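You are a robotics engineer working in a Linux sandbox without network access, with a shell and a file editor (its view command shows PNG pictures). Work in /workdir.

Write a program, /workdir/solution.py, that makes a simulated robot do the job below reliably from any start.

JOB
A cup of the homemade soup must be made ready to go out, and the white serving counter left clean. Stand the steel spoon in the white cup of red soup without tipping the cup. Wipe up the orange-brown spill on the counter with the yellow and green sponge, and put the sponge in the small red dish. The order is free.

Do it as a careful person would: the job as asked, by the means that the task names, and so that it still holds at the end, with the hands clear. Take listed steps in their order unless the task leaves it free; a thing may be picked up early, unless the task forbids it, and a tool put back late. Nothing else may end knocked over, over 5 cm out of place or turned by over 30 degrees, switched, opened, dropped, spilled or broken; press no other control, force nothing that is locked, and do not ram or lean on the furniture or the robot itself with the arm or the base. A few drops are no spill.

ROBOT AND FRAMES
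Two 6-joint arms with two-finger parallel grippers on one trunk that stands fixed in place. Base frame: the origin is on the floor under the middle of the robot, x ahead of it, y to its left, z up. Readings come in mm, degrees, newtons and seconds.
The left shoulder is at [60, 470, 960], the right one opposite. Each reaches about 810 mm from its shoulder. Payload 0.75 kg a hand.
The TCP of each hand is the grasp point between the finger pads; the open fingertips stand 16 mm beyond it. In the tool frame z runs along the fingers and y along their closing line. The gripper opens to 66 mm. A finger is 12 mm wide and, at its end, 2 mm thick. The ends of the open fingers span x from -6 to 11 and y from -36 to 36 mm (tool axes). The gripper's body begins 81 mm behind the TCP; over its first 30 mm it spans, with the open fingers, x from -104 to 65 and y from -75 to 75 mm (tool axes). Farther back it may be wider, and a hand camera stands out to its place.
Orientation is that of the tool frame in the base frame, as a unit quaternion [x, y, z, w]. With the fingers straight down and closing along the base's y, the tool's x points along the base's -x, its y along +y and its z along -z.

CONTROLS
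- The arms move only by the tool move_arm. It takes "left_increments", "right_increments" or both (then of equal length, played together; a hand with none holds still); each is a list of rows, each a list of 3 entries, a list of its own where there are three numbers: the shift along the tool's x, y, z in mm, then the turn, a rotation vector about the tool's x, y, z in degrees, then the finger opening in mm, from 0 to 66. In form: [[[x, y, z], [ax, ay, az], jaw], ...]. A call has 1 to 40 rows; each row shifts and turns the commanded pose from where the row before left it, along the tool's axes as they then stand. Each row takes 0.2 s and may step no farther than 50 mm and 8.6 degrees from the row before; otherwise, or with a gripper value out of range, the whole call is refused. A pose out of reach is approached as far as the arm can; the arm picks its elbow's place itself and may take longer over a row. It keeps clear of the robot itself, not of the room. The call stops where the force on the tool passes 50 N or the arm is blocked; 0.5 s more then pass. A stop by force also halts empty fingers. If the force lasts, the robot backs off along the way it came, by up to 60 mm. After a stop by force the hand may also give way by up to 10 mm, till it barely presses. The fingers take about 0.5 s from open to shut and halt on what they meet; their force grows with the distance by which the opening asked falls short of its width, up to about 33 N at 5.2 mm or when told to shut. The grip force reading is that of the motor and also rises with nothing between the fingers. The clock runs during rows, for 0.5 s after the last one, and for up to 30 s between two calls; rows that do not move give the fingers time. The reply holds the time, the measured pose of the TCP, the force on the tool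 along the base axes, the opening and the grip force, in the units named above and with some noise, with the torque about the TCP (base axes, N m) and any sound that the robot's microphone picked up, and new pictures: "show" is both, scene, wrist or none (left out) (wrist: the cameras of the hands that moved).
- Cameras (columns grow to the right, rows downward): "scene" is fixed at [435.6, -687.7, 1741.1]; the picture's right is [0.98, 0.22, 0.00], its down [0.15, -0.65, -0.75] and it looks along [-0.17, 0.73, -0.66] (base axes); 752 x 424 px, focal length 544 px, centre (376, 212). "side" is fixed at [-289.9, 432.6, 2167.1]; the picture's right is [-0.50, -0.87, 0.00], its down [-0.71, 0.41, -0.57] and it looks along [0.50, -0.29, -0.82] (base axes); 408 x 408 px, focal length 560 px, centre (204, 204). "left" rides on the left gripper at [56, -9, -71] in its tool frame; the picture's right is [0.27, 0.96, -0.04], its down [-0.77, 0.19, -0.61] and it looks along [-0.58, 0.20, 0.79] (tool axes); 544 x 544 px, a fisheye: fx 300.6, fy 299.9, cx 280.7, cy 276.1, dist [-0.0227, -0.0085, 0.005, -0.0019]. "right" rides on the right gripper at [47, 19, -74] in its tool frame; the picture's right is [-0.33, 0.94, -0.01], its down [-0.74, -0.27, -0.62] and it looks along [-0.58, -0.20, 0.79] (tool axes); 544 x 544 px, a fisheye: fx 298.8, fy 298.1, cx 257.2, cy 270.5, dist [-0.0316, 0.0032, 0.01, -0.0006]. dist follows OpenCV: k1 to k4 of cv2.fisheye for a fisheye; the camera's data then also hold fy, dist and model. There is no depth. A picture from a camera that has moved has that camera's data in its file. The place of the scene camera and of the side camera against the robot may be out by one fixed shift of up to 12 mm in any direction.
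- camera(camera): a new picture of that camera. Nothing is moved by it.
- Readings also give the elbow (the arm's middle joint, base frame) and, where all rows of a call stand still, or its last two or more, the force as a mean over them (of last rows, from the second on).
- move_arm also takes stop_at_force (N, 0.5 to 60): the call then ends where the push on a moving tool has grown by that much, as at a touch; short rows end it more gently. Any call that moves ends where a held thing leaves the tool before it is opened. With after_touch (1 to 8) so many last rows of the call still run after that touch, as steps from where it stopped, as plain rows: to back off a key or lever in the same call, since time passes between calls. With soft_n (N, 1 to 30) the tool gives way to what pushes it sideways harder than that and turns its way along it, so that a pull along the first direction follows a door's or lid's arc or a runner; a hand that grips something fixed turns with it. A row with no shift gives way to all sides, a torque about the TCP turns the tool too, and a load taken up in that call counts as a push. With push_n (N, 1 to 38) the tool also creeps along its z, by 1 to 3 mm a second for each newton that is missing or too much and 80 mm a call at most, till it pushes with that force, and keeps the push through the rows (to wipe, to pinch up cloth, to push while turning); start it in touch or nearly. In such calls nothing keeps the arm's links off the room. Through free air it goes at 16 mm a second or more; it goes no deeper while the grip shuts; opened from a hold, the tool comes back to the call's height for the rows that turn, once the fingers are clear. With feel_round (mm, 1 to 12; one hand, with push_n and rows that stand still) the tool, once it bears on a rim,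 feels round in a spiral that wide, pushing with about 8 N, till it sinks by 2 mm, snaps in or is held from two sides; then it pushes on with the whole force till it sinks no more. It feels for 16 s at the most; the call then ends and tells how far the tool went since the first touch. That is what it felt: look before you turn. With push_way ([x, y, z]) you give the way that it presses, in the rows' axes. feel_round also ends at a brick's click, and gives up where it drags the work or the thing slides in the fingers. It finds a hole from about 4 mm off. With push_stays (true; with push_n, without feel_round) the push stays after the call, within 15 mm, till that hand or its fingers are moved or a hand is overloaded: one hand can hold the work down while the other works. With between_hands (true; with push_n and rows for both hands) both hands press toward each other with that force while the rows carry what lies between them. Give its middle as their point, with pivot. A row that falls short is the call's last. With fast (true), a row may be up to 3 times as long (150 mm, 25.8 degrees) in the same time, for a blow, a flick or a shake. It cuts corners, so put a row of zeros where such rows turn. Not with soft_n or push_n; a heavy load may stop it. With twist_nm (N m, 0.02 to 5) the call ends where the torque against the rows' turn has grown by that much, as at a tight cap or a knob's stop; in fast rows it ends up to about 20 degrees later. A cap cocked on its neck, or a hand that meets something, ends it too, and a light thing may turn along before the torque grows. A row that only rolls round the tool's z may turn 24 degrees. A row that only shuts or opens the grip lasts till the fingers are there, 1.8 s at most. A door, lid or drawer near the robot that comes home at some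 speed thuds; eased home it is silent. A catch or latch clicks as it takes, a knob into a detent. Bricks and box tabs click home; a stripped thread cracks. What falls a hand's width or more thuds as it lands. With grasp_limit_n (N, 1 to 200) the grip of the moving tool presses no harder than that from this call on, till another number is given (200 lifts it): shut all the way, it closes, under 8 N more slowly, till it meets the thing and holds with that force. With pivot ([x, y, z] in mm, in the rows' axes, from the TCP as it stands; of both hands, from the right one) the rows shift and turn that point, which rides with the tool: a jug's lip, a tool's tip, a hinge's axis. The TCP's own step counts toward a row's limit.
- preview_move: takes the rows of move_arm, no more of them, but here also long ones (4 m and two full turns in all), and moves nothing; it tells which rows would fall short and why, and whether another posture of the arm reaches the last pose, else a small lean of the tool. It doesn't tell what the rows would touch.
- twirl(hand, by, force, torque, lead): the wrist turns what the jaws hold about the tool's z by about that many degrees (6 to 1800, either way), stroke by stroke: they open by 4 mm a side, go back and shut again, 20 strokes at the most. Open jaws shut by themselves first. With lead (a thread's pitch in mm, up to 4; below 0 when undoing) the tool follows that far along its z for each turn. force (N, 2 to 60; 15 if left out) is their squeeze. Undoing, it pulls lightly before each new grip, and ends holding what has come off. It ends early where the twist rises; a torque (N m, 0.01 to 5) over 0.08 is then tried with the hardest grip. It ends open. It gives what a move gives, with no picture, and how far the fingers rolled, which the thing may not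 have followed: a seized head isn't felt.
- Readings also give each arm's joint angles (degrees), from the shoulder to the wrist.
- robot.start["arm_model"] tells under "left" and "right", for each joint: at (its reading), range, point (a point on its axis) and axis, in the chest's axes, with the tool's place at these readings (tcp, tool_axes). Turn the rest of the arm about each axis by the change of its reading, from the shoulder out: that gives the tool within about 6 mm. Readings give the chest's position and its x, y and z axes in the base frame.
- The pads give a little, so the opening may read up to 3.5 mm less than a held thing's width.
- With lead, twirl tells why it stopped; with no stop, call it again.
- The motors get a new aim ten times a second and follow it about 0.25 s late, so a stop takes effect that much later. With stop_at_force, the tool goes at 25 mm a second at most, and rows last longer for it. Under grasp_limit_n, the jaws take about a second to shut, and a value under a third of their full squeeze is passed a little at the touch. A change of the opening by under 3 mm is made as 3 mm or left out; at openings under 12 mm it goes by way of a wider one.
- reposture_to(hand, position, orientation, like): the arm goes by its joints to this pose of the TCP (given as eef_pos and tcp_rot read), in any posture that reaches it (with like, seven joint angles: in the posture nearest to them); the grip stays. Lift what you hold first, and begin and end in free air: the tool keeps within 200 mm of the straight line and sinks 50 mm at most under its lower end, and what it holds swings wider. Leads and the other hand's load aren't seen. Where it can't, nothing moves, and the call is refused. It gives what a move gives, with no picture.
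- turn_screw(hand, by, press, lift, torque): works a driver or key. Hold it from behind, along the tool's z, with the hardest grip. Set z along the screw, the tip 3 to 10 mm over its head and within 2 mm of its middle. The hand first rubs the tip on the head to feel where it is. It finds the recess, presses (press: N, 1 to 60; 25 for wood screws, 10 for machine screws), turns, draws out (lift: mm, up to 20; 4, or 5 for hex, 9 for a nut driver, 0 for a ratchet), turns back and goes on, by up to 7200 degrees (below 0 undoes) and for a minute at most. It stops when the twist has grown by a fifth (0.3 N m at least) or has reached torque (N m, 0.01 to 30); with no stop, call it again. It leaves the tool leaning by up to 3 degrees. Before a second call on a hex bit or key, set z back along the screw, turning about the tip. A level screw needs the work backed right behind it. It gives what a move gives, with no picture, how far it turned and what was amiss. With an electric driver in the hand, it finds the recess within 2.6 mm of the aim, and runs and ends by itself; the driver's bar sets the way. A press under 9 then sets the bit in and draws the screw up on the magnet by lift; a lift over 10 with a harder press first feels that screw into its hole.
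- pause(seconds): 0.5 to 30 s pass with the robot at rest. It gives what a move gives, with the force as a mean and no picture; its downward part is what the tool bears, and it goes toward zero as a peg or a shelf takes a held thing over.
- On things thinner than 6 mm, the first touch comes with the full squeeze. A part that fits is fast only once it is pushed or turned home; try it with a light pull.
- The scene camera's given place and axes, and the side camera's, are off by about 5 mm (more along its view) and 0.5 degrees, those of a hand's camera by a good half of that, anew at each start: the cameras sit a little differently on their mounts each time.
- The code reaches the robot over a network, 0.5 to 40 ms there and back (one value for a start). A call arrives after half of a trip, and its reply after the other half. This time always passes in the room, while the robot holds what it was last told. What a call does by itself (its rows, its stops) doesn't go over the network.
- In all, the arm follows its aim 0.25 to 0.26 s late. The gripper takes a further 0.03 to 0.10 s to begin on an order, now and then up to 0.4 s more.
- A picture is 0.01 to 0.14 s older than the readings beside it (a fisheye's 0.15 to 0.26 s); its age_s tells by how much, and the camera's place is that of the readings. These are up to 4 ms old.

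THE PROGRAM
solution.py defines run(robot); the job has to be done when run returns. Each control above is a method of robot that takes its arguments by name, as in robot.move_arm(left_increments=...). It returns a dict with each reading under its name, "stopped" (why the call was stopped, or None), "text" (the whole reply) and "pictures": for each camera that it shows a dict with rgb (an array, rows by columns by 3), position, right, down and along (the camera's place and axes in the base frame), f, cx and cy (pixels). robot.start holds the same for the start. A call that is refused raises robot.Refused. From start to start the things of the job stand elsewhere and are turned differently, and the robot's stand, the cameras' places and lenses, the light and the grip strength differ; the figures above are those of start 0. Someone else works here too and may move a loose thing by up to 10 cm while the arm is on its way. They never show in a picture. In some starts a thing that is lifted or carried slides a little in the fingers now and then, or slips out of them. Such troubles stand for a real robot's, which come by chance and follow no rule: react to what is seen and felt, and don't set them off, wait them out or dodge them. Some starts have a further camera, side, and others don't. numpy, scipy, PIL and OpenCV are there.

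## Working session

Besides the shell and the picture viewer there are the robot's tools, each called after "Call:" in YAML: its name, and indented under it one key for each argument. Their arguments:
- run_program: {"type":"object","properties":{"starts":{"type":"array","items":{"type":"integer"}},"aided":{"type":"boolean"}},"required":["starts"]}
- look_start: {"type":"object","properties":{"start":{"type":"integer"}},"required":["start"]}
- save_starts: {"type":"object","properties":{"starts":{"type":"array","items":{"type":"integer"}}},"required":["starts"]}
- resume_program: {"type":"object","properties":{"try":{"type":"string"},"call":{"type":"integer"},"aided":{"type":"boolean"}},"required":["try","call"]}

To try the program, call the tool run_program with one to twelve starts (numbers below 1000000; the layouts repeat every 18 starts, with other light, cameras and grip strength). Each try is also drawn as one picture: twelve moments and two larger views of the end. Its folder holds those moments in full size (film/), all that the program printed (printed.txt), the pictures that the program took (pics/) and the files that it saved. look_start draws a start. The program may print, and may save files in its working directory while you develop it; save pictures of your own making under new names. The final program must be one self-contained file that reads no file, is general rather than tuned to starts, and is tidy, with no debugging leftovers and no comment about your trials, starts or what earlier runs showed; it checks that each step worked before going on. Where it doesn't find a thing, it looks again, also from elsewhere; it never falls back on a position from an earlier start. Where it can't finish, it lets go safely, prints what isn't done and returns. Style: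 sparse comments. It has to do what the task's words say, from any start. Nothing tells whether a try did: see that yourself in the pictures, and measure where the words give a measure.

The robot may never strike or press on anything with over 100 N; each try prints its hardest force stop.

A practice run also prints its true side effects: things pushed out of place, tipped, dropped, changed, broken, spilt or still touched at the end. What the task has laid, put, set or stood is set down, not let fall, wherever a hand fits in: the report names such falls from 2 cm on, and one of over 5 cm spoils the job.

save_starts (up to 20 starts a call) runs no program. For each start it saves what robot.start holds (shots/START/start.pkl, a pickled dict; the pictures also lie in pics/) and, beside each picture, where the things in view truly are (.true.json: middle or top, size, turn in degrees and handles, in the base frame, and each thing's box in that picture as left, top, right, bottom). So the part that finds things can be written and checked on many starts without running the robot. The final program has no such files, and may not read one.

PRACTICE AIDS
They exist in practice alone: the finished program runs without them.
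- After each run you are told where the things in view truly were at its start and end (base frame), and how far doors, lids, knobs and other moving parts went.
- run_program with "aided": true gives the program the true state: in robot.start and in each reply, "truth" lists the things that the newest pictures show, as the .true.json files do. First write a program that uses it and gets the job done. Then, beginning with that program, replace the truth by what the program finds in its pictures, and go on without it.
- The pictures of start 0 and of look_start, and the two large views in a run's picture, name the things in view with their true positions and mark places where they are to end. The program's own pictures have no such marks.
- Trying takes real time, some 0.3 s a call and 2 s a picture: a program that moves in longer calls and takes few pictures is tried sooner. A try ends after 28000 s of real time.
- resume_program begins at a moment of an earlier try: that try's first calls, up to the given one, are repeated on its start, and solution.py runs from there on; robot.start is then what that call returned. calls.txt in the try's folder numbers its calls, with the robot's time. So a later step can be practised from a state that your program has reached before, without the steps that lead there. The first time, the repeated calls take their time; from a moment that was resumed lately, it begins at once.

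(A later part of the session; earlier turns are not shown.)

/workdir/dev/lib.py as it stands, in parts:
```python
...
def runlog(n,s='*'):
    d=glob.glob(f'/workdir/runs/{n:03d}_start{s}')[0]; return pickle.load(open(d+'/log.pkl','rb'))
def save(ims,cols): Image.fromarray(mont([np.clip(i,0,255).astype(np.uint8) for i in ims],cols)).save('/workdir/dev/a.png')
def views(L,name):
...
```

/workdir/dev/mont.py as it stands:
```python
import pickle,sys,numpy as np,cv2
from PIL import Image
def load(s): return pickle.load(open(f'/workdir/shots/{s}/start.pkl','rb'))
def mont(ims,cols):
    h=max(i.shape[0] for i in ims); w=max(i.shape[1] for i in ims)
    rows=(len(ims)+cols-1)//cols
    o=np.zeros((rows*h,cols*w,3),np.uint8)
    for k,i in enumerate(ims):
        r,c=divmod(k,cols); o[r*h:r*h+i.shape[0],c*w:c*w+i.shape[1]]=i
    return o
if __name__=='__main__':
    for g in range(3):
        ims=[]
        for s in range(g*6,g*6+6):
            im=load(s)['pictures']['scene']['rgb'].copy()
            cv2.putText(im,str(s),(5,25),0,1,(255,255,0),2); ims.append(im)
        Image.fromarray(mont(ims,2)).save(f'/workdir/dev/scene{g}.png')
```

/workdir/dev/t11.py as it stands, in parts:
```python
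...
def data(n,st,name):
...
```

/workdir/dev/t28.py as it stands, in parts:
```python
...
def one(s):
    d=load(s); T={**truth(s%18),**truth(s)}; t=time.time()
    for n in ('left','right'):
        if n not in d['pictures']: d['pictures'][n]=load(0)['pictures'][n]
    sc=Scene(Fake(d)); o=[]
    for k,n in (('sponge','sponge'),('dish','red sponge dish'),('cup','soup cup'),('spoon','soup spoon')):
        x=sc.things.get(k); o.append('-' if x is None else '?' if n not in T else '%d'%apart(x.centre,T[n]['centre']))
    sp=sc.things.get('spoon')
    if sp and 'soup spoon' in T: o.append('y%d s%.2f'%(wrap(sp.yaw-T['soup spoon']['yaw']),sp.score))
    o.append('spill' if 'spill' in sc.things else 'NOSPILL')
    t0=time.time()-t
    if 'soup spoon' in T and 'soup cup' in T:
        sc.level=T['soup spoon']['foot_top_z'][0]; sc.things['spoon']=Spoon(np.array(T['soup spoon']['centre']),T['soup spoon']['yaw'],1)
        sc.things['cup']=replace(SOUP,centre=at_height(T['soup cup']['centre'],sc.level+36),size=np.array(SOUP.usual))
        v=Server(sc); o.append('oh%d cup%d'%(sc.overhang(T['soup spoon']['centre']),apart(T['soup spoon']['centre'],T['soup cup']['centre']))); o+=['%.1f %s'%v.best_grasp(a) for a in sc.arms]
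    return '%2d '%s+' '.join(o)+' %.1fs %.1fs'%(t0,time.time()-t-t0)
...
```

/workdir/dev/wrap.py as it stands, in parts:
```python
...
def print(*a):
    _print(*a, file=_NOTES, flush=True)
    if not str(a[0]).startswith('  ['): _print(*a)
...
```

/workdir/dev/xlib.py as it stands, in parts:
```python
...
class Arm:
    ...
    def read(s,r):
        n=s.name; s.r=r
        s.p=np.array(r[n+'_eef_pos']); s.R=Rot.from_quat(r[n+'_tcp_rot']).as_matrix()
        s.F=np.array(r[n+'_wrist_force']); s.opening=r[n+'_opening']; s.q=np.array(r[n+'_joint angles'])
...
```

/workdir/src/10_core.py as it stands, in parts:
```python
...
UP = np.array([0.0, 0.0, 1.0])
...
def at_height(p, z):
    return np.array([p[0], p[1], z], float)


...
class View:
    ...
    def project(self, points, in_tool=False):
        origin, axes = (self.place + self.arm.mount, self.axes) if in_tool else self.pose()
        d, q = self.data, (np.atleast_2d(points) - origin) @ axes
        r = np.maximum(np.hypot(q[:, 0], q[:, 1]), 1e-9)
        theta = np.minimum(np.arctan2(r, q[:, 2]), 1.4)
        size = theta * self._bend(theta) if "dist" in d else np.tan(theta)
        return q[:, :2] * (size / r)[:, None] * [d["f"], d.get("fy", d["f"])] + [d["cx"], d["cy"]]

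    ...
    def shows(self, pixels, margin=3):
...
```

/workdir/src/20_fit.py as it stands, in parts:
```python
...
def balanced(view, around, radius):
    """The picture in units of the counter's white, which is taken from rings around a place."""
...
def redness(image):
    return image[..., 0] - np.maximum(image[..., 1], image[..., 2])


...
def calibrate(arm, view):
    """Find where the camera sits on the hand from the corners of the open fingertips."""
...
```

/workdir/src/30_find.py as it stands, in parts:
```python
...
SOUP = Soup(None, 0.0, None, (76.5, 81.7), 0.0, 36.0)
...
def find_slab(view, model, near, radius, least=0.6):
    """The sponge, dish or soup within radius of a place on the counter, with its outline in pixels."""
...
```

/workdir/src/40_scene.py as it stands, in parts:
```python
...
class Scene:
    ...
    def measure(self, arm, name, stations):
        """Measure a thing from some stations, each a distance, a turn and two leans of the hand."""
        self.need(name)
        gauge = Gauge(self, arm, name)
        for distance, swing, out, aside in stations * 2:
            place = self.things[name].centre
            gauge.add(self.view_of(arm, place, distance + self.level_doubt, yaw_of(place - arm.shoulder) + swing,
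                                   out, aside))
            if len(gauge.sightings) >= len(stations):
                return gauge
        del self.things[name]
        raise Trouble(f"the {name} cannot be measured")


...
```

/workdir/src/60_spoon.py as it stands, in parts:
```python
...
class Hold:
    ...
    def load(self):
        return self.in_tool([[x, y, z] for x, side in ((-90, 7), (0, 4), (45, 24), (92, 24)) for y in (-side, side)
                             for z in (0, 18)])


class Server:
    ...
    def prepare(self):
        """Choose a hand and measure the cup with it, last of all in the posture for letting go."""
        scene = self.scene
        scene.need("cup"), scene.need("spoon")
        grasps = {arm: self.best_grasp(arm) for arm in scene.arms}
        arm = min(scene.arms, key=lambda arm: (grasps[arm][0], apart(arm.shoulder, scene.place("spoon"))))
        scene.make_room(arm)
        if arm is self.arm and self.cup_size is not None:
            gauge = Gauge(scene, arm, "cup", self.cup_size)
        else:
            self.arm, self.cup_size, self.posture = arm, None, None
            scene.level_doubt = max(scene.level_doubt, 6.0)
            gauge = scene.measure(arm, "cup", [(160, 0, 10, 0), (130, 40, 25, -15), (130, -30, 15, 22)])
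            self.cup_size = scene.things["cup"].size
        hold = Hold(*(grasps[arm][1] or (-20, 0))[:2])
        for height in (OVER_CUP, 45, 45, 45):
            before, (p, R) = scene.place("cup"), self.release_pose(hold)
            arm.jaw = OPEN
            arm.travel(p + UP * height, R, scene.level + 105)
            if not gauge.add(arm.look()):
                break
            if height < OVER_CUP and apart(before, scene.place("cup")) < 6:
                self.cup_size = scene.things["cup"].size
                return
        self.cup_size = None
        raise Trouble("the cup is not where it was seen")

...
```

```bash
cd /workdir && cat src/50_sponge.py; cat dev/lib.py dev/show.py
```

```text
# ---------------------------------------------------------------- the sponge

GRIP_DEPTH = 23.0       # fingertips below the sponge's top
SQUEEZE = 40.0
DISH_FLOOR = 4.0


class Wiper:
    """Takes the sponge, wipes with it and puts it in the dish."""

    def __init__(self, scene):
        self.scene, self.arm = scene, None
        self.sole = self.slant = None       # the held sponge's underside and its turn, against the tool
        self.sizes, self.rounds = {}, 0
        self.clean = self.stowed = False

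    def undone(self):
        return ["the spill is not wiped up"] * (not self.clean) + ["the sponge is not in the dish"] * (not self.stowed)

    def load(self):
        return [self.sole + [x, y, z] @ self.slant for x in (-52, 52) for y in (-37, 37) for z in (0, -35)]

    def check_hold(self):
        if self.arm.grip < 1.5:
            self.arm.play([], rest=2)
        if self.arm.grip < 1.5:
            self.scene.things["sponge"].centre = at_height(self.arm.p, self.scene.level + SPONGE.height)
            self.sole = None
            raise Trouble("the sponge has slipped out")

    def survey(self):
        scene = self.scene
        self.arm = scene.nearest_arm(*(scene.need(name) for name in ("sponge", "spill", "dish")))
        scene.make_room(self.arm)
        scene.measure(self.arm, "dish", [(170, 0, 0, 0), (150, 35, 20, 0), (150, -35, 5, 15)])
        if not self.inspect():
            scene.search("spill", by_hand=True)
            self.inspect()
        self.sizes["dish"] = scene.things["dish"].size

    def inspect(self):
        """Look over the spill's place with the empty hand; tells whether a stain is there."""
        return self.note_stains(self.scene.view_of(self.arm, self.scene.place("spill"), 140), 110)

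    def note_stains(self, view, radius):
        stains = find_stains(view, self.scene.place("spill"), radius, 8)
        note("stains", [(len(s.points), s.centre) for s in stains])  #DEV
        if stains:
            points = np.concatenate([stain.points for stain in stains])
            self.scene.things["spill"] = Stain(extent(points)[0], points)
        return bool(stains)

    def take(self):
        scene, arm = self.scene, self.arm
        level = scene.level
        gauge = scene.measure(arm, "sponge", [(130, 0, 10, 0)])
        sponge = scene.things["sponge"]
        overview = gauge.sightings[-1][0]
        bearing = yaw_of(sponge.centre - arm.shoulder)
        yaw = bearing + wrap(sponge.yaw - bearing, 180)
        for height in (80, 45, 30, 30, 30, 30):
            before, yaw = sponge.centre, yaw + wrap(sponge.yaw - yaw, 180)
            p, R = upright(arm, sponge.centre + UP * height, [PAD_X, 0, 0], yaw, room=2)
            arm.travel(p, R, scene.level + min(height + 10, 80))
            arm.settle(p, R, 4, 2)
            if not gauge.add(arm.look()):
                raise Trouble("the sponge is not under the hand")
            sponge = scene.things["sponge"]
            if apart(before, sponge.centre) > 20:
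                raise Trouble("the sponge has been moved")
            if height == 30 and apart(before, sponge.centre) < 4:
                break
        else:
            raise Trouble("the sponge does not stay in its place")
        self.sizes["sponge"], self.stowed = sponge.size, False
        try:
            top = self.straddle(sponge, yaw + wrap(sponge.yaw - yaw, 180), overview)
        except Trouble:
            self.withdraw(sponge.centre[2])
            raise
        self.sole = arm.R.T @ (top.centre - UP * SPONGE.height * top.scale - arm.p) * [1, 0, 1]
        self.slant = facing(yaw_of(-arm.R[:, 0])).T @ arm.R
        if scene.things["dish"].distance(sponge.centre)[0] < 20:
            scene.level = level
        arm.set_jaw(SQUEEZE, 5)
        arm.rise(35)
        self.check_hold()

    def straddle(self, sponge, yaw, overview):
        """The sponge is as wide as the open fingers, so they are worked over it like a shoehorn:
        one goes down beside it and pushes it along while the other rolls down over the far edge."""
        arm, ground = self.arm, self.scene.place("sponge")
        image = balanced(overview, ground, 130)

        def room(way):
            strip = [ground + way * d + heading(yaw) * s for d in range(45, 100, 6) for s in range(-45, 46, 15)]
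            reach = arm.margin(sponge.centre + way * 30, turn(np.cross(way, UP) * 16) @ facing(yaw))
            return np.mean(sample(image, overview.project(strip)).min(axis=1) > 0.4) + np.clip(reach, -8, 5) / 10

        way = max((heading(yaw + 90), heading(yaw - 90)), key=room)
        R = upright(arm, sponge.centre + way * 28, [0, 0, 0], yaw, room=2)[1]

        def pose(roll, along, depth):
            rolled, half = turn(np.cross(way, UP) * roll) @ R, OPEN / 2 * np.sign(way @ R[:, 1])
            first_tip = sponge.centre + way * (along - OPEN / 2) - UP * depth
            return first_tip - rolled @ [PAD_X, -half, TIP], rolled

        arm.settle(*pose(16, -8, -6))
        arm.settle(*pose(16, -8, 11), within=2)
        for stage in ((16, 3, 12), (11, 7, 13), (6, 10, 14), (0, 14, 16), (0, 20, 17), (0, 26, 19)):
            arm.nudge(*pose(*stage), step=4)
        for _ in range(3):
            self.loosen()
            arm.settle(*pose(0, 27, GRIP_DEPTH), tries=3)
            top = self.seen_top(98, 4.5)
            if top and top.centre[2] - arm.tips[2] > GRIP_DEPTH - 7 and abs((top.centre - arm.p) @ arm.R[:, 1]) < 5:
                return top
        raise Trouble("the fingers did not get down beside the sponge")

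    def seen_top(self, share, within):
        """The sponge's top at the open fingers, if so many percent of its outline show it level and undented."""
        arm, view = self.arm, self.arm.look()
        image = balanced(view, at_height(arm.p, self.scene.level), 130)
        green = blobs(greenness(image) > np.maximum(0.02, 0.15 * image[..., 1]), 5000)
        if not green:
            return None
        origin, axes = view.pose()
        rays = view.rays(border(max(green, key=np.sum))) @ axes.T

        def top(x):
            return replace(SPONGE, centre=arm.tips + x[:3], yaw=yaw_of(arm.R[:, 0]) + x[3], size=self.sizes["sponge"])

        def misses(x):
            return top(x).miss(origin, rays) * norm(arm.tips - origin)

        limits = np.array([60, 60, 40, 60])
        fit = least_squares(misses, np.zeros(4), loss="soft_l1", bounds=(-limits, limits)).x
        note("top", arm.R.T @ fit[:3], arm.tips[2] + fit[2] - self.scene.level, np.percentile(np.abs(misses(fit)), [50, 90, 98]))  #DEV
        return top(fit) if np.percentile(np.abs(misses(fit)), share) < within else None

    def loosen(self):
        """A brief squeeze: the fingers open faster than the foam follows, which frees it."""
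        self.arm.set_jaw(OPEN - 8, 2)
        self.arm.set_jaw(OPEN, 2)

    def withdraw(self, height):
        """Leave the sponge, whose top is at that height, though it clings between the open fingers.

        They shift their hold up to its top, so that it slips from their tips as they open."""
        arm = self.arm
        p, R = arm.p + UP * (height - arm.tips[2]), arm.R
        arm.set_jaw(OPEN)
        self.sole = None
        if arm.p[2] < p[2] - 8:
            for depth in (16, 10):
                arm.settle(at_height(p, max(arm.p[2], p[2] - depth)), R, 2, 3)
                self.loosen()
            arm.set_jaw(OPEN - 18)
            arm.settle(p + UP * 3, R, 2, 3)
            truly_sponge("lifted", arm.p - p)  #DEV
            arm.set_jaw(OPEN)
        for _ in range(3):
            arm.settle(p + UP * 13, R, 3, 3)
            top = self.seen_top(90, 2.2)
            truly_sponge("left", arm.p - p)  #DEV
            if top and top.centre[2] < arm.tips[2] - 3:
                break
            self.strip_off(p, R)
        arm.rise(60)

    def strip_off(self, p, R):
        """Each fingertip in turn holds the sponge down while the other pulls free of it."""
        self.loosen()
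        self.arm.set_jaw(OPEN - 22)
        for roll in (20, -20, 20):
            rolled = R @ turn([roll, 0, 0])
            if self.arm.margin(p, rolled) > 1:
                self.arm.settle(p + UP * 4 + (R - rolled)[:, 2] * TIP, rolled, 2, 2)
        self.arm.settle(p + UP * 13, R, 2, 2)
        self.arm.set_jaw(OPEN)

    def glance(self, points, toward):
        """A picture of some points past the held sponge, taken from over the counter."""
        arm, middle = self.arm, points.mean(axis=0)
        free, best = free_sight(arm, SQUEEZE, self.load()), None
        way, now = unit(at_height(toward - middle, 0)), yaw_of(-arm.R[:, 0])
        for distance, height, yaw, out in product((70, 100, 130, 160), (80, 120, 160), range(0, 360, 15), (0, 15, 30)):
            place = at_height(middle + way * distance, self.scene.level + height)
            R = leaning(arm, place, yaw, out)
            p = place - R @ self.sole
            if arm.margin(p, R) > 5:
                merit = share_seen(arm, free, points, p, R) - abs(wrap(yaw - now)) / 1500 - height / 1500 - out / 300
                if best is None or merit > best[0]:
                    best = merit, p, R
        if best is None:
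            raise Trouble("there is no place to look from")
        note("glance", best[0])  #DEV
        arm.travel(best[1], best[2], self.scene.level + 75, self.load())
        view = arm.look()
        self.check_hold()
        return view

    def wipe(self):
        scene, arm = self.scene, self.arm
        stain, place = scene.things["spill"], scene.place("spill")
        radius = np.clip(max(apart(point, place) for point in stain.points[::5]) - 8, 18, 45)
        far = place + unit(at_height(place - arm.shoulder, 0)) * radius
        R = upright(arm, far + UP * 10, self.sole, yaw_of(-arm.R[:, 0]), room=3, slant=self.slant)[1]
        p = place - R @ self.sole - UP * min(3 + 2 * self.rounds, 9)
        self.rounds += 1
        arm.travel(p + UP * 30, R, scene.level + 25, self.load())
        self.check_hold()
        arm.settle(p, R, 2, 3)
        for angle in range(0, 721, 45):
            arm.nudge(p + heading(angle) * radius, R, step=8)
            note("w", arm.p - p, arm.grip)  #DEV
            self.check_hold()
        arm.nudge(p, R, step=8)
        arm.rise(45)
        self.check_hold()
        rim = np.array([place + heading(a) * (radius + 25) for a in range(0, 360, 20)])
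        self.clean = not self.note_stains(self.glance(rim, scene.place("dish")), 90)

    def put_away(self):
        scene, arm = self.scene, self.arm
        gauge = Gauge(scene, arm, "dish", self.sizes["dish"])
        for _ in range(4):
            before = scene.things["dish"]
            if gauge.add(self.glance(before.outline(), scene.place("spill"))):
                if apart(before.centre, scene.things["dish"].centre) < 8:
                    break
            else:
                scene.pick_out("dish", scene.fixed_views())
        else:
            raise Trouble("the dish is not to be seen")
        self.set_down(scene.place("dish") + UP * DISH_FLOOR, scene.things["dish"].yaw)

    def set_down(self, place, yaw):
        scene, arm = self.scene, self.arm
        bearing = yaw_of(place - arm.shoulder)
        R = upright(arm, place + UP * 35, self.sole, bearing + wrap(yaw - bearing, 180), room=2, slant=self.slant)[1]
        p = place - R @ self.sole
        arm.travel(p + UP * 30, R, scene.level + 34, self.load())
        arm.settle(p + UP * 18, R, 2, 3)
        arm.look()  #DEV
        self.check_hold()
        arm.settle(p, R, 2, 3)
        sponge = scene.things["sponge"]
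        sponge.centre, sponge.yaw = place + UP * SPONGE.height * sponge.scale, yaw
        self.withdraw(sponge.centre[2])

    def is_in_dish(self):
        scene = self.scene
        place = scene.place("dish")
        view = scene.view_of(self.arm, place, 150)
        sponge, dish = find_slab(view, SPONGE, place + UP * DISH_FLOOR, 200), scene.things["dish"]
        if not sponge:
            return False
        note("in dish", sponge[0].centre - dish.centre, dish.distance(sponge[0].outline()).max())  #DEV
        scene.things["sponge"] = sponge[0]
        return dish.distance(sponge[0].outline()).max() < -1

    def work(self):
        if "dish" not in self.sizes:
            self.survey()
        if self.sole is None:
            self.take()
        for _ in range(4):
            if not self.clean:
                self.wipe()
        self.put_away()
        self.stowed = self.is_in_dish()
        self.clean = not self.inspect()
        if self.undone():
            raise Trouble(" and ".join(self.undone()))

    def back_off(self):
        if self.sole is None:
            self.arm.set_jaw(OPEN)
        self.arm.rise(np.clip(self.scene.level + 100 - self.arm.p[2], 0, 70))

    def let_go(self):
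        if self.sole is not None:
            self.set_down(self.scene.place("sponge"), self.scene.things["sponge"].yaw)
import glob,types,sys,pickle,os
import numpy as np
sys.path.insert(0,'/workdir/dev')
from geo import truth,load,mont
from PIL import Image
np.set_printoptions(precision=1,suppress=True,linewidth=200)
S=types.ModuleType('S'); sys.modules['S']=S
exec(compile(''.join(open(f).read() for f in sorted(glob.glob('/workdir/src/*.py'))),'S','exec'),S.__dict__)
S.note=lambda *a:None
from S import *
class Fake:
    def __init__(s,d): s.start=d
def runlog(n,s='*'):
    d=glob.glob(f'/workdir/runs/{n:03d}_start{s}')[0]; return pickle.load(open(d+'/log.pkl','rb'))
def save(ims,cols): Image.fromarray(mont([np.clip(i,0,255).astype(np.uint8) for i in ims],cols)).save('/workdir/dev/a.png')
def views(L,name):
    st=dict(L[0][2]); 
    if name not in st['pictures']: st['pictures']={name:next(r['pictures'][name] for _,_,r in L if name in r['pictures'])}
    a=Arm(Fake(st),name); V={}
    for i,(nm,k,r) in enumerate(L):
        if name+'_eef_pos' in r: a._read(r)
        if name in r['pictures']: V[i]=View(r['pictures'][name],a)
    return a,V
import sys,pickle,glob,numpy as np,cv2
from PIL import Image
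from mont import mont
# show.py RUN cam size cols [calls...]
n,_,st=sys.argv[1].partition('_'); d=glob.glob(f'/workdir/runs/{int(n):03d}_start{st or chr(42)}')[0]; L=pickle.load(open(d+'/log.pkl','rb'))
cams=sys.argv[2].split(','); size=float(sys.argv[3]); cols=int(sys.argv[4]); sel=sys.argv[5:]
P=[(i,r['pictures'][c]['rgb']) for i,(n,k,r) in enumerate(L) for c in cams if c in (r.get('pictures') or {})]
print([i for i,_ in P])
if sel and ':' in sel[0]: P=eval(f'P[{sel[0]}]')
elif sel: P=[p for p in P if str(p[0]) in sel]
ims=[]
for i,im in P:
    im=cv2.resize(np.array(im),None,fx=size,fy=size,interpolation=cv2.INTER_AREA); cv2.putText(im,str(i),(3,18),0,.6,(255,255,0),2); ims.append(im)
Image.fromarray(mont(ims,cols)).save('/workdir/dev/a.png')
```

```bash
cd /workdir/dev && cat > t29.py <<'E'
from lib import *
import re
ims=[]
for s in (0,1,2,3,4,8,10,11,13,15,16):
    L=runlog(32,s); N=open(f'/workdir/runs/032_start{s}/notes.txt').read().split('\n')
    k=next(i for i,l in enumerate(N) if 'cup is not where' in l or 'cannot be measured' in l)
    c=max(int(l.split()[0]) for l in N[:k] if l[:1].isdigit())
    for name in ('right','left'):
        a,V=views(L,name)
        ids=[i for i in V if i>=c][:1] if 'miss' in N[k-1] else [i for i in V if i>c][:1]
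        if ids and ids[0]<c+8: break
    v=V[ids[0]]
    t=next(t for t in L[0][2]['truth'] if t['name']=='soup cup' and 'top' not in t)
    place=at_height(t['centre'],t['foot_top_z'][0])
    f=find_slab(v,SOUP,place,160,0.45)
    im=np.array(v.data['rgb']).copy()
    if f:
        for u in f[1]: im[int(round(u[1])),int(round(u[0]))]=(0,255,0)
    cv2.putText(im,f'{s}:{ids[0]}',(3,18),0,.6,(255,255,0),2)
    ims.append(cv2.resize(im,None,fx=.75,fy=.75,interpolation=cv2.INTER_AREA)); print(s,N[k-1][:150],N[k])
    del L,V
save(ims,4)
E
python3 t29.py
```

```text
0 120 cup 1 [493.3 -58.3 989.0] 143.6 [76.2 81.5] [-0.0 0.1 0.3 1.5 2.5 0.5] miss 4.62 1.01 Trouble: the cup is not where it was seen
1 117 cup 1 [428.4 -61.0 1021.9] 144.6 [76.5 81.7] [0.0 0.6 1.0 0.9 4.8 -0.6] miss 4.76 3.38 Trouble: the cup is not where it was seen
2 117 release 0.49 [48.3 28.5 69.2 -48.6 53.6 -109.5] Trouble: the cup is not where it was seen
3 113 cup 1 [462.3 49.8 1029.4] 17.0 [78.7 83.6] [-0.0 0.7 0.2 0.5 1.4 -0.6] miss 3.25 1.14 Trouble: the cup is not where it was seen
4 123 cup 1 [443.9 571.8 997.8] 66.6 [79.2 84.0] [-0.0 0.4 0.2 3.5 0.4 0.7] miss 2.45 0.77 Trouble: the cup is not where it was seen
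8 123 cup 1 [471.1 -5.3 1010.6] 158.4 [76.4 81.7] [-0.0 -0.1 -0.2 0.2 -0.6 0.3] miss 2.30 0.08 Trouble: the cup is not where it was seen
10 114 cup 1 [504.1 27.1 963.9] 160.0 [76.6 81.8] [-0.0 0.2 0.2 -0.4 0.4 0.0] miss 5.59 0.08 Trouble: the cup is not where it was seen
11 123 cup 1 [504.7 -120.5 988.4] 150.1 [77.0 82.2] [0.0 0.4 0.4 1.8 0.6 0.6] miss 3.37 0.65 Trouble: the cup is not where it was seen
13 110 cup 1 [552.9 -91.5 1007.1] 150.2 [77.9 82.9] [0.0 1.5 1.6 0.3 2.8 1.4] miss 5.81 4.17 Trouble: the cup is not where it was seenTraceback (most recent call last):
  File "/workdir/dev/t29.py", line 13, in <module>
    t=next(t for t in L[0][2]['truth'] if t['name']=='soup cup' and 'top' not in t)
StopIteration
```

View /workdir/dev/a.png

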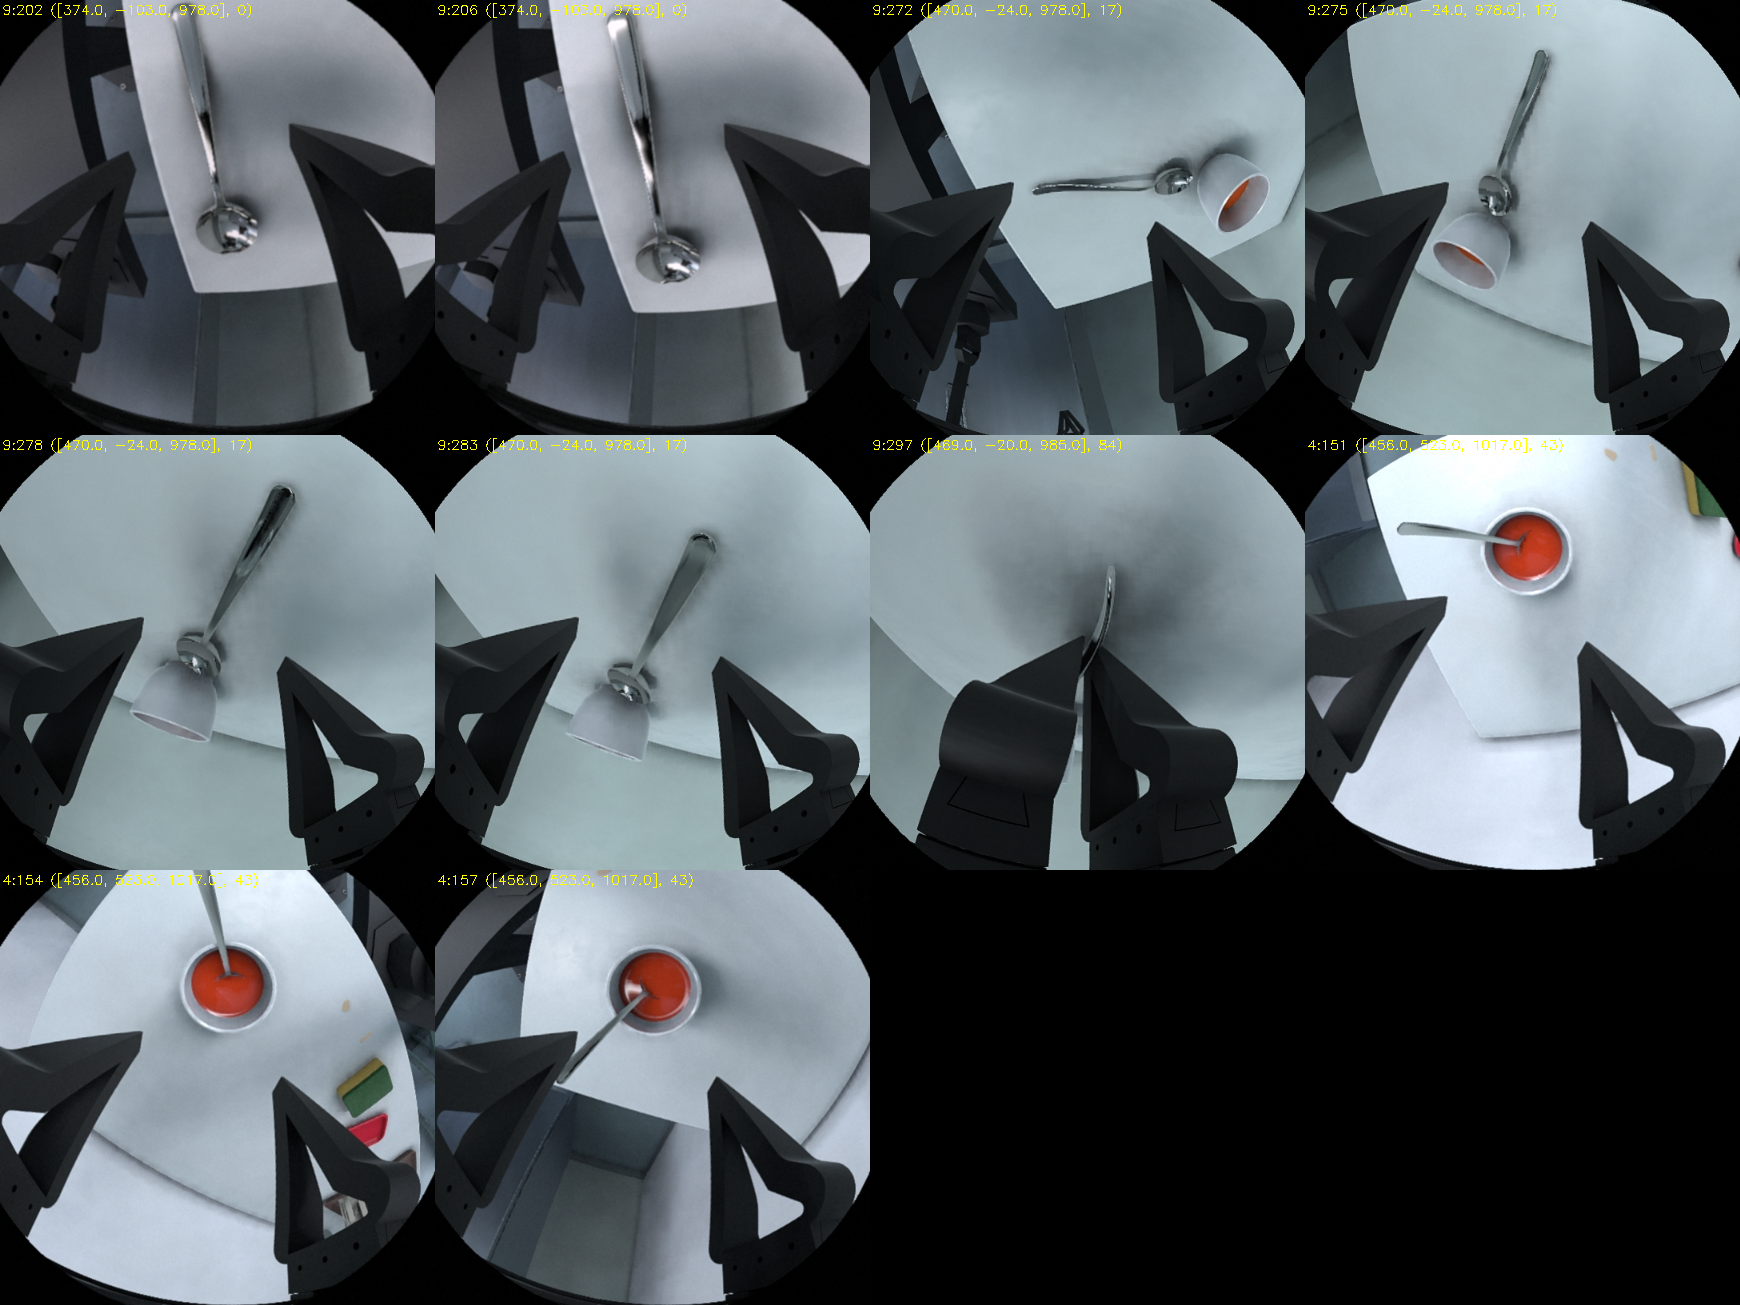

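```bash
cd /workdir/dev && sed -i "s/t=next(t for t in L\[0\]\[2\]\['truth'\] if/t=next(t for _,_,r in L[ids[0]::-1] for t in r.get('truth') or [] if/" t29.py && python3 t29.py | tail -3
```

```text
13 110 cup 1 [552.9 -91.5 1007.1] 150.2 [77.9 82.9] [0.0 1.5 1.6 0.3 2.8 1.4] miss 5.81 4.17 Trouble: the cup is not where it was seen
15 121 cup 1 [521.1 17.0 963.0] 61.4 [78.3 82.1] [-0.0 -0.0 0.3 1.1 1.4 2.5] miss 4.57 2.59 Trouble: the cup is not where it was seen
16 110 cup 1 [565.4 -63.4 1009.1] 129.4 [77.0 82.1] [0.0 0.5 0.5 0.3 0.8 0.5] miss 2.95 0.41 Trouble: the cup is not where it was seen
```

View /workdir/dev/a.png

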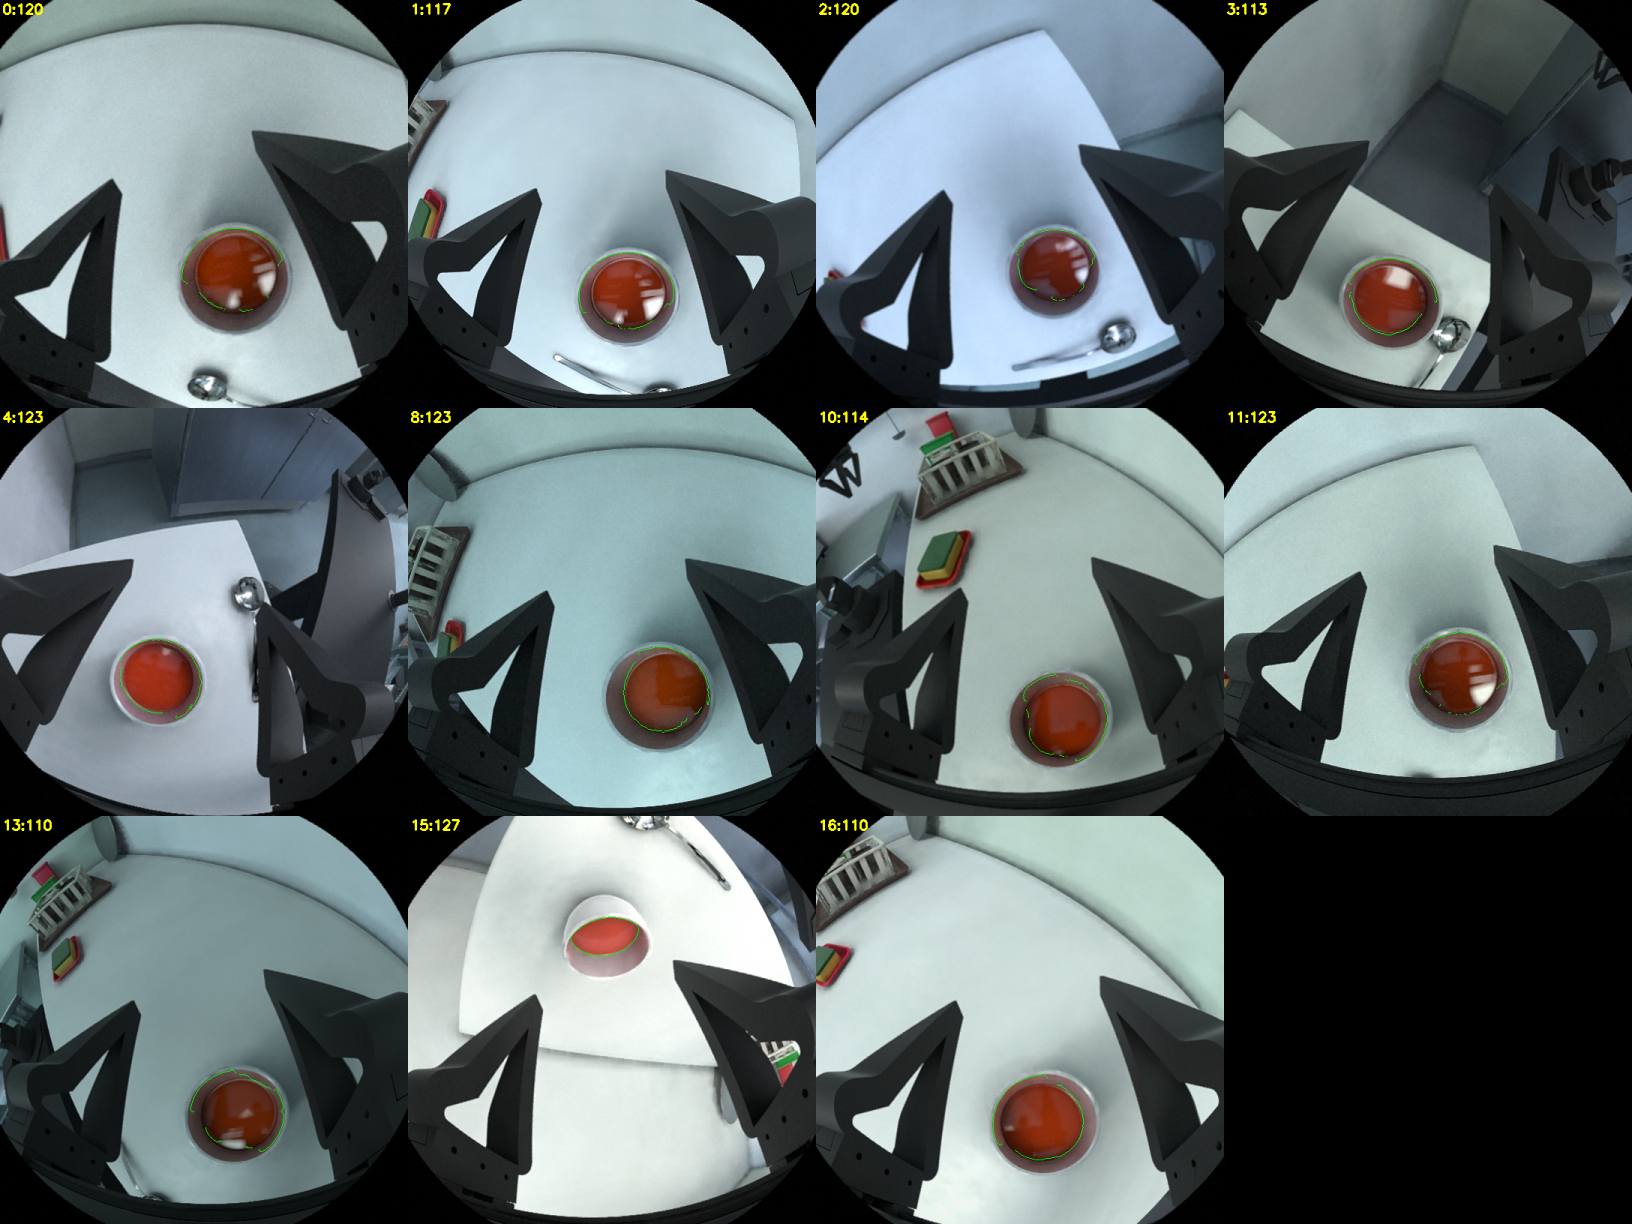

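```bash
cd /workdir/dev && cat > mkcup.py <<'E'
from lib import *
import re,copy
out=[]
for n,starts in ((32,(0,1,2,3,4,8,9,10,11,13,15,16)),(31,[int(d.split('start')[1]) for d in glob.glob('/workdir/runs/031_start*')])):
  for s in starts:
    L=runlog(n,s); N=open(f'/workdir/runs/{n:03d}_start{s}/notes.txt').read().split('\n')
    first=min(int(l.split()[0]) for l in N if re.match(r'\d+ cup',l))
    k=0
    for name in ('right','left'):
        try: a,V=views(L,name)
        except StopIteration: continue
        for i in sorted(V):
            if V[i].opening>60: calibrate(a,V[i])
        for i in sorted(V):
            if i<first or k>=14: continue
            t=[t for t in L[i][2].get('truth') or [] if t['name']=='soup cup' and 'top' not in t]
            if not t: continue
            v=V[i]; v.rgb=None; k+=1
            out.append((f'{n}.{s}:{i}',v,at_height(t[0]['centre'],t[0]['foot_top_z'][0]),t[0]))
        a.robot=None; a.lens.rgb=None
    del L
pickle.dump(out,open('cups.pkl','wb')); print(len(out))
E
python3 mkcup.py && cat >> lib.py <<'E'
def cupset():
    D=pickle.load(open('/workdir/dev/cups.pkl','rb'))
    for tag,v,place,t in D:
        v.rgb=cv2.GaussianBlur(np.asarray(v.data["rgb"], np.float32), (0, 0), 0.8); yield tag,v,place,t; v.rgb=None
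E
cat > t30.py <<'E'
from lib import *
want='32.0:120 32.1:117 32.2:120 32.3:113 32.4:123 32.8:123 32.10:114 32.13:110 32.15:127 32.15:121'.split()
ims=[]
for tag,v,place,t in cupset():
    if tag not in want: continue
    im=balanced(v,place,160); u,w=np.clip(v.project(place+UP*50)[0].astype(int),100,444)
    im=im[w-100:w+100,u-100:u+100]; r,g,b=np.moveaxis(im,2,0)
    G=lambda x:np.repeat(x[...,None],3,2)
    ims+=[im*220,G(redness(im)*400),G(redness(im)/r*300),G((g-b)/r*1000+100)]
save(ims,8)
E
python3 t30.py
```

```text
329
```

View /workdir/dev/a.png

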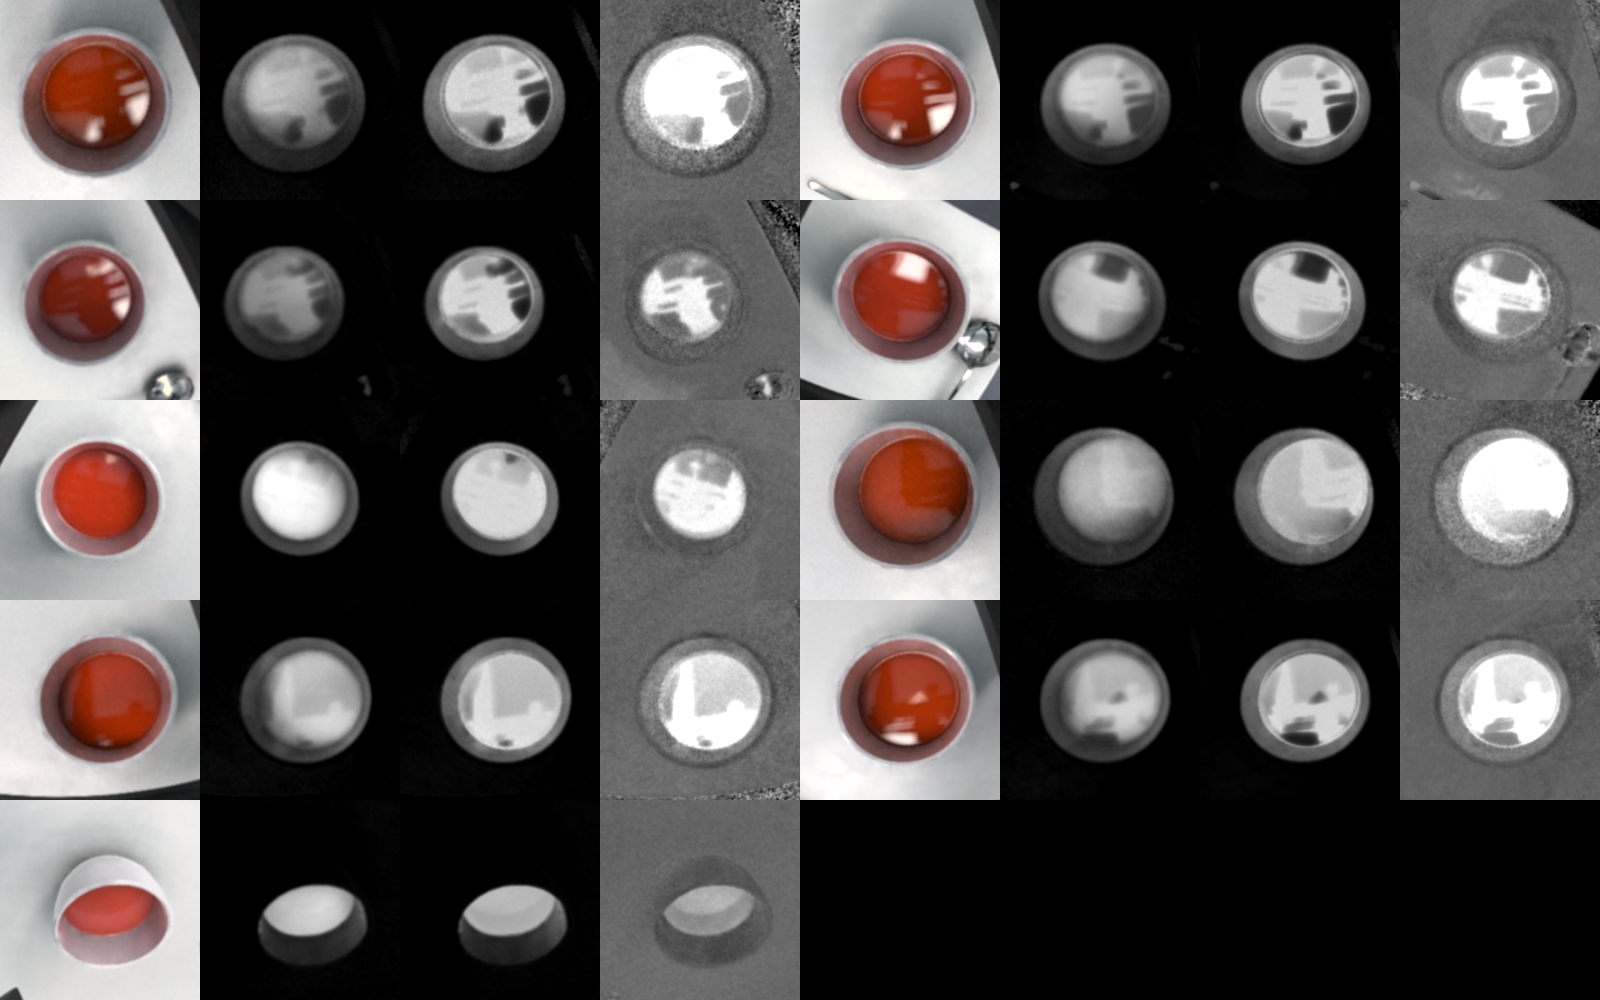

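```bash
cd /workdir/dev && cat > t30.py <<'E'
from lib import *
ims=[]
for k,(tag,v,place,t) in enumerate(cupset()):
    if k%3: continue
    im=balanced(v,place,160); px=v.project(place+UP*50)[0]
    if not v.shows(px,10)[0]: continue
    u,w=np.clip(px.astype(int),90,454)
    im=im[w-90:w+90,u-90:u+90]; r,g,b=np.moveaxis(im,2,0)
    G=lambda x:np.repeat(x[...,None],3,2)
    o=np.clip(np.hstack([im*220,G(redness(im)/np.maximum(r,.1)*300)]),0,255).astype(np.uint8)
    o=cv2.resize(o,None,fx=.55,fy=.55,interpolation=cv2.INTER_AREA); cv2.putText(o,tag,(100,10),0,.38,(255,255,0),1); ims.append(o)
save(ims,9)
E
python3 t30.py
```

```text
(no output)
```

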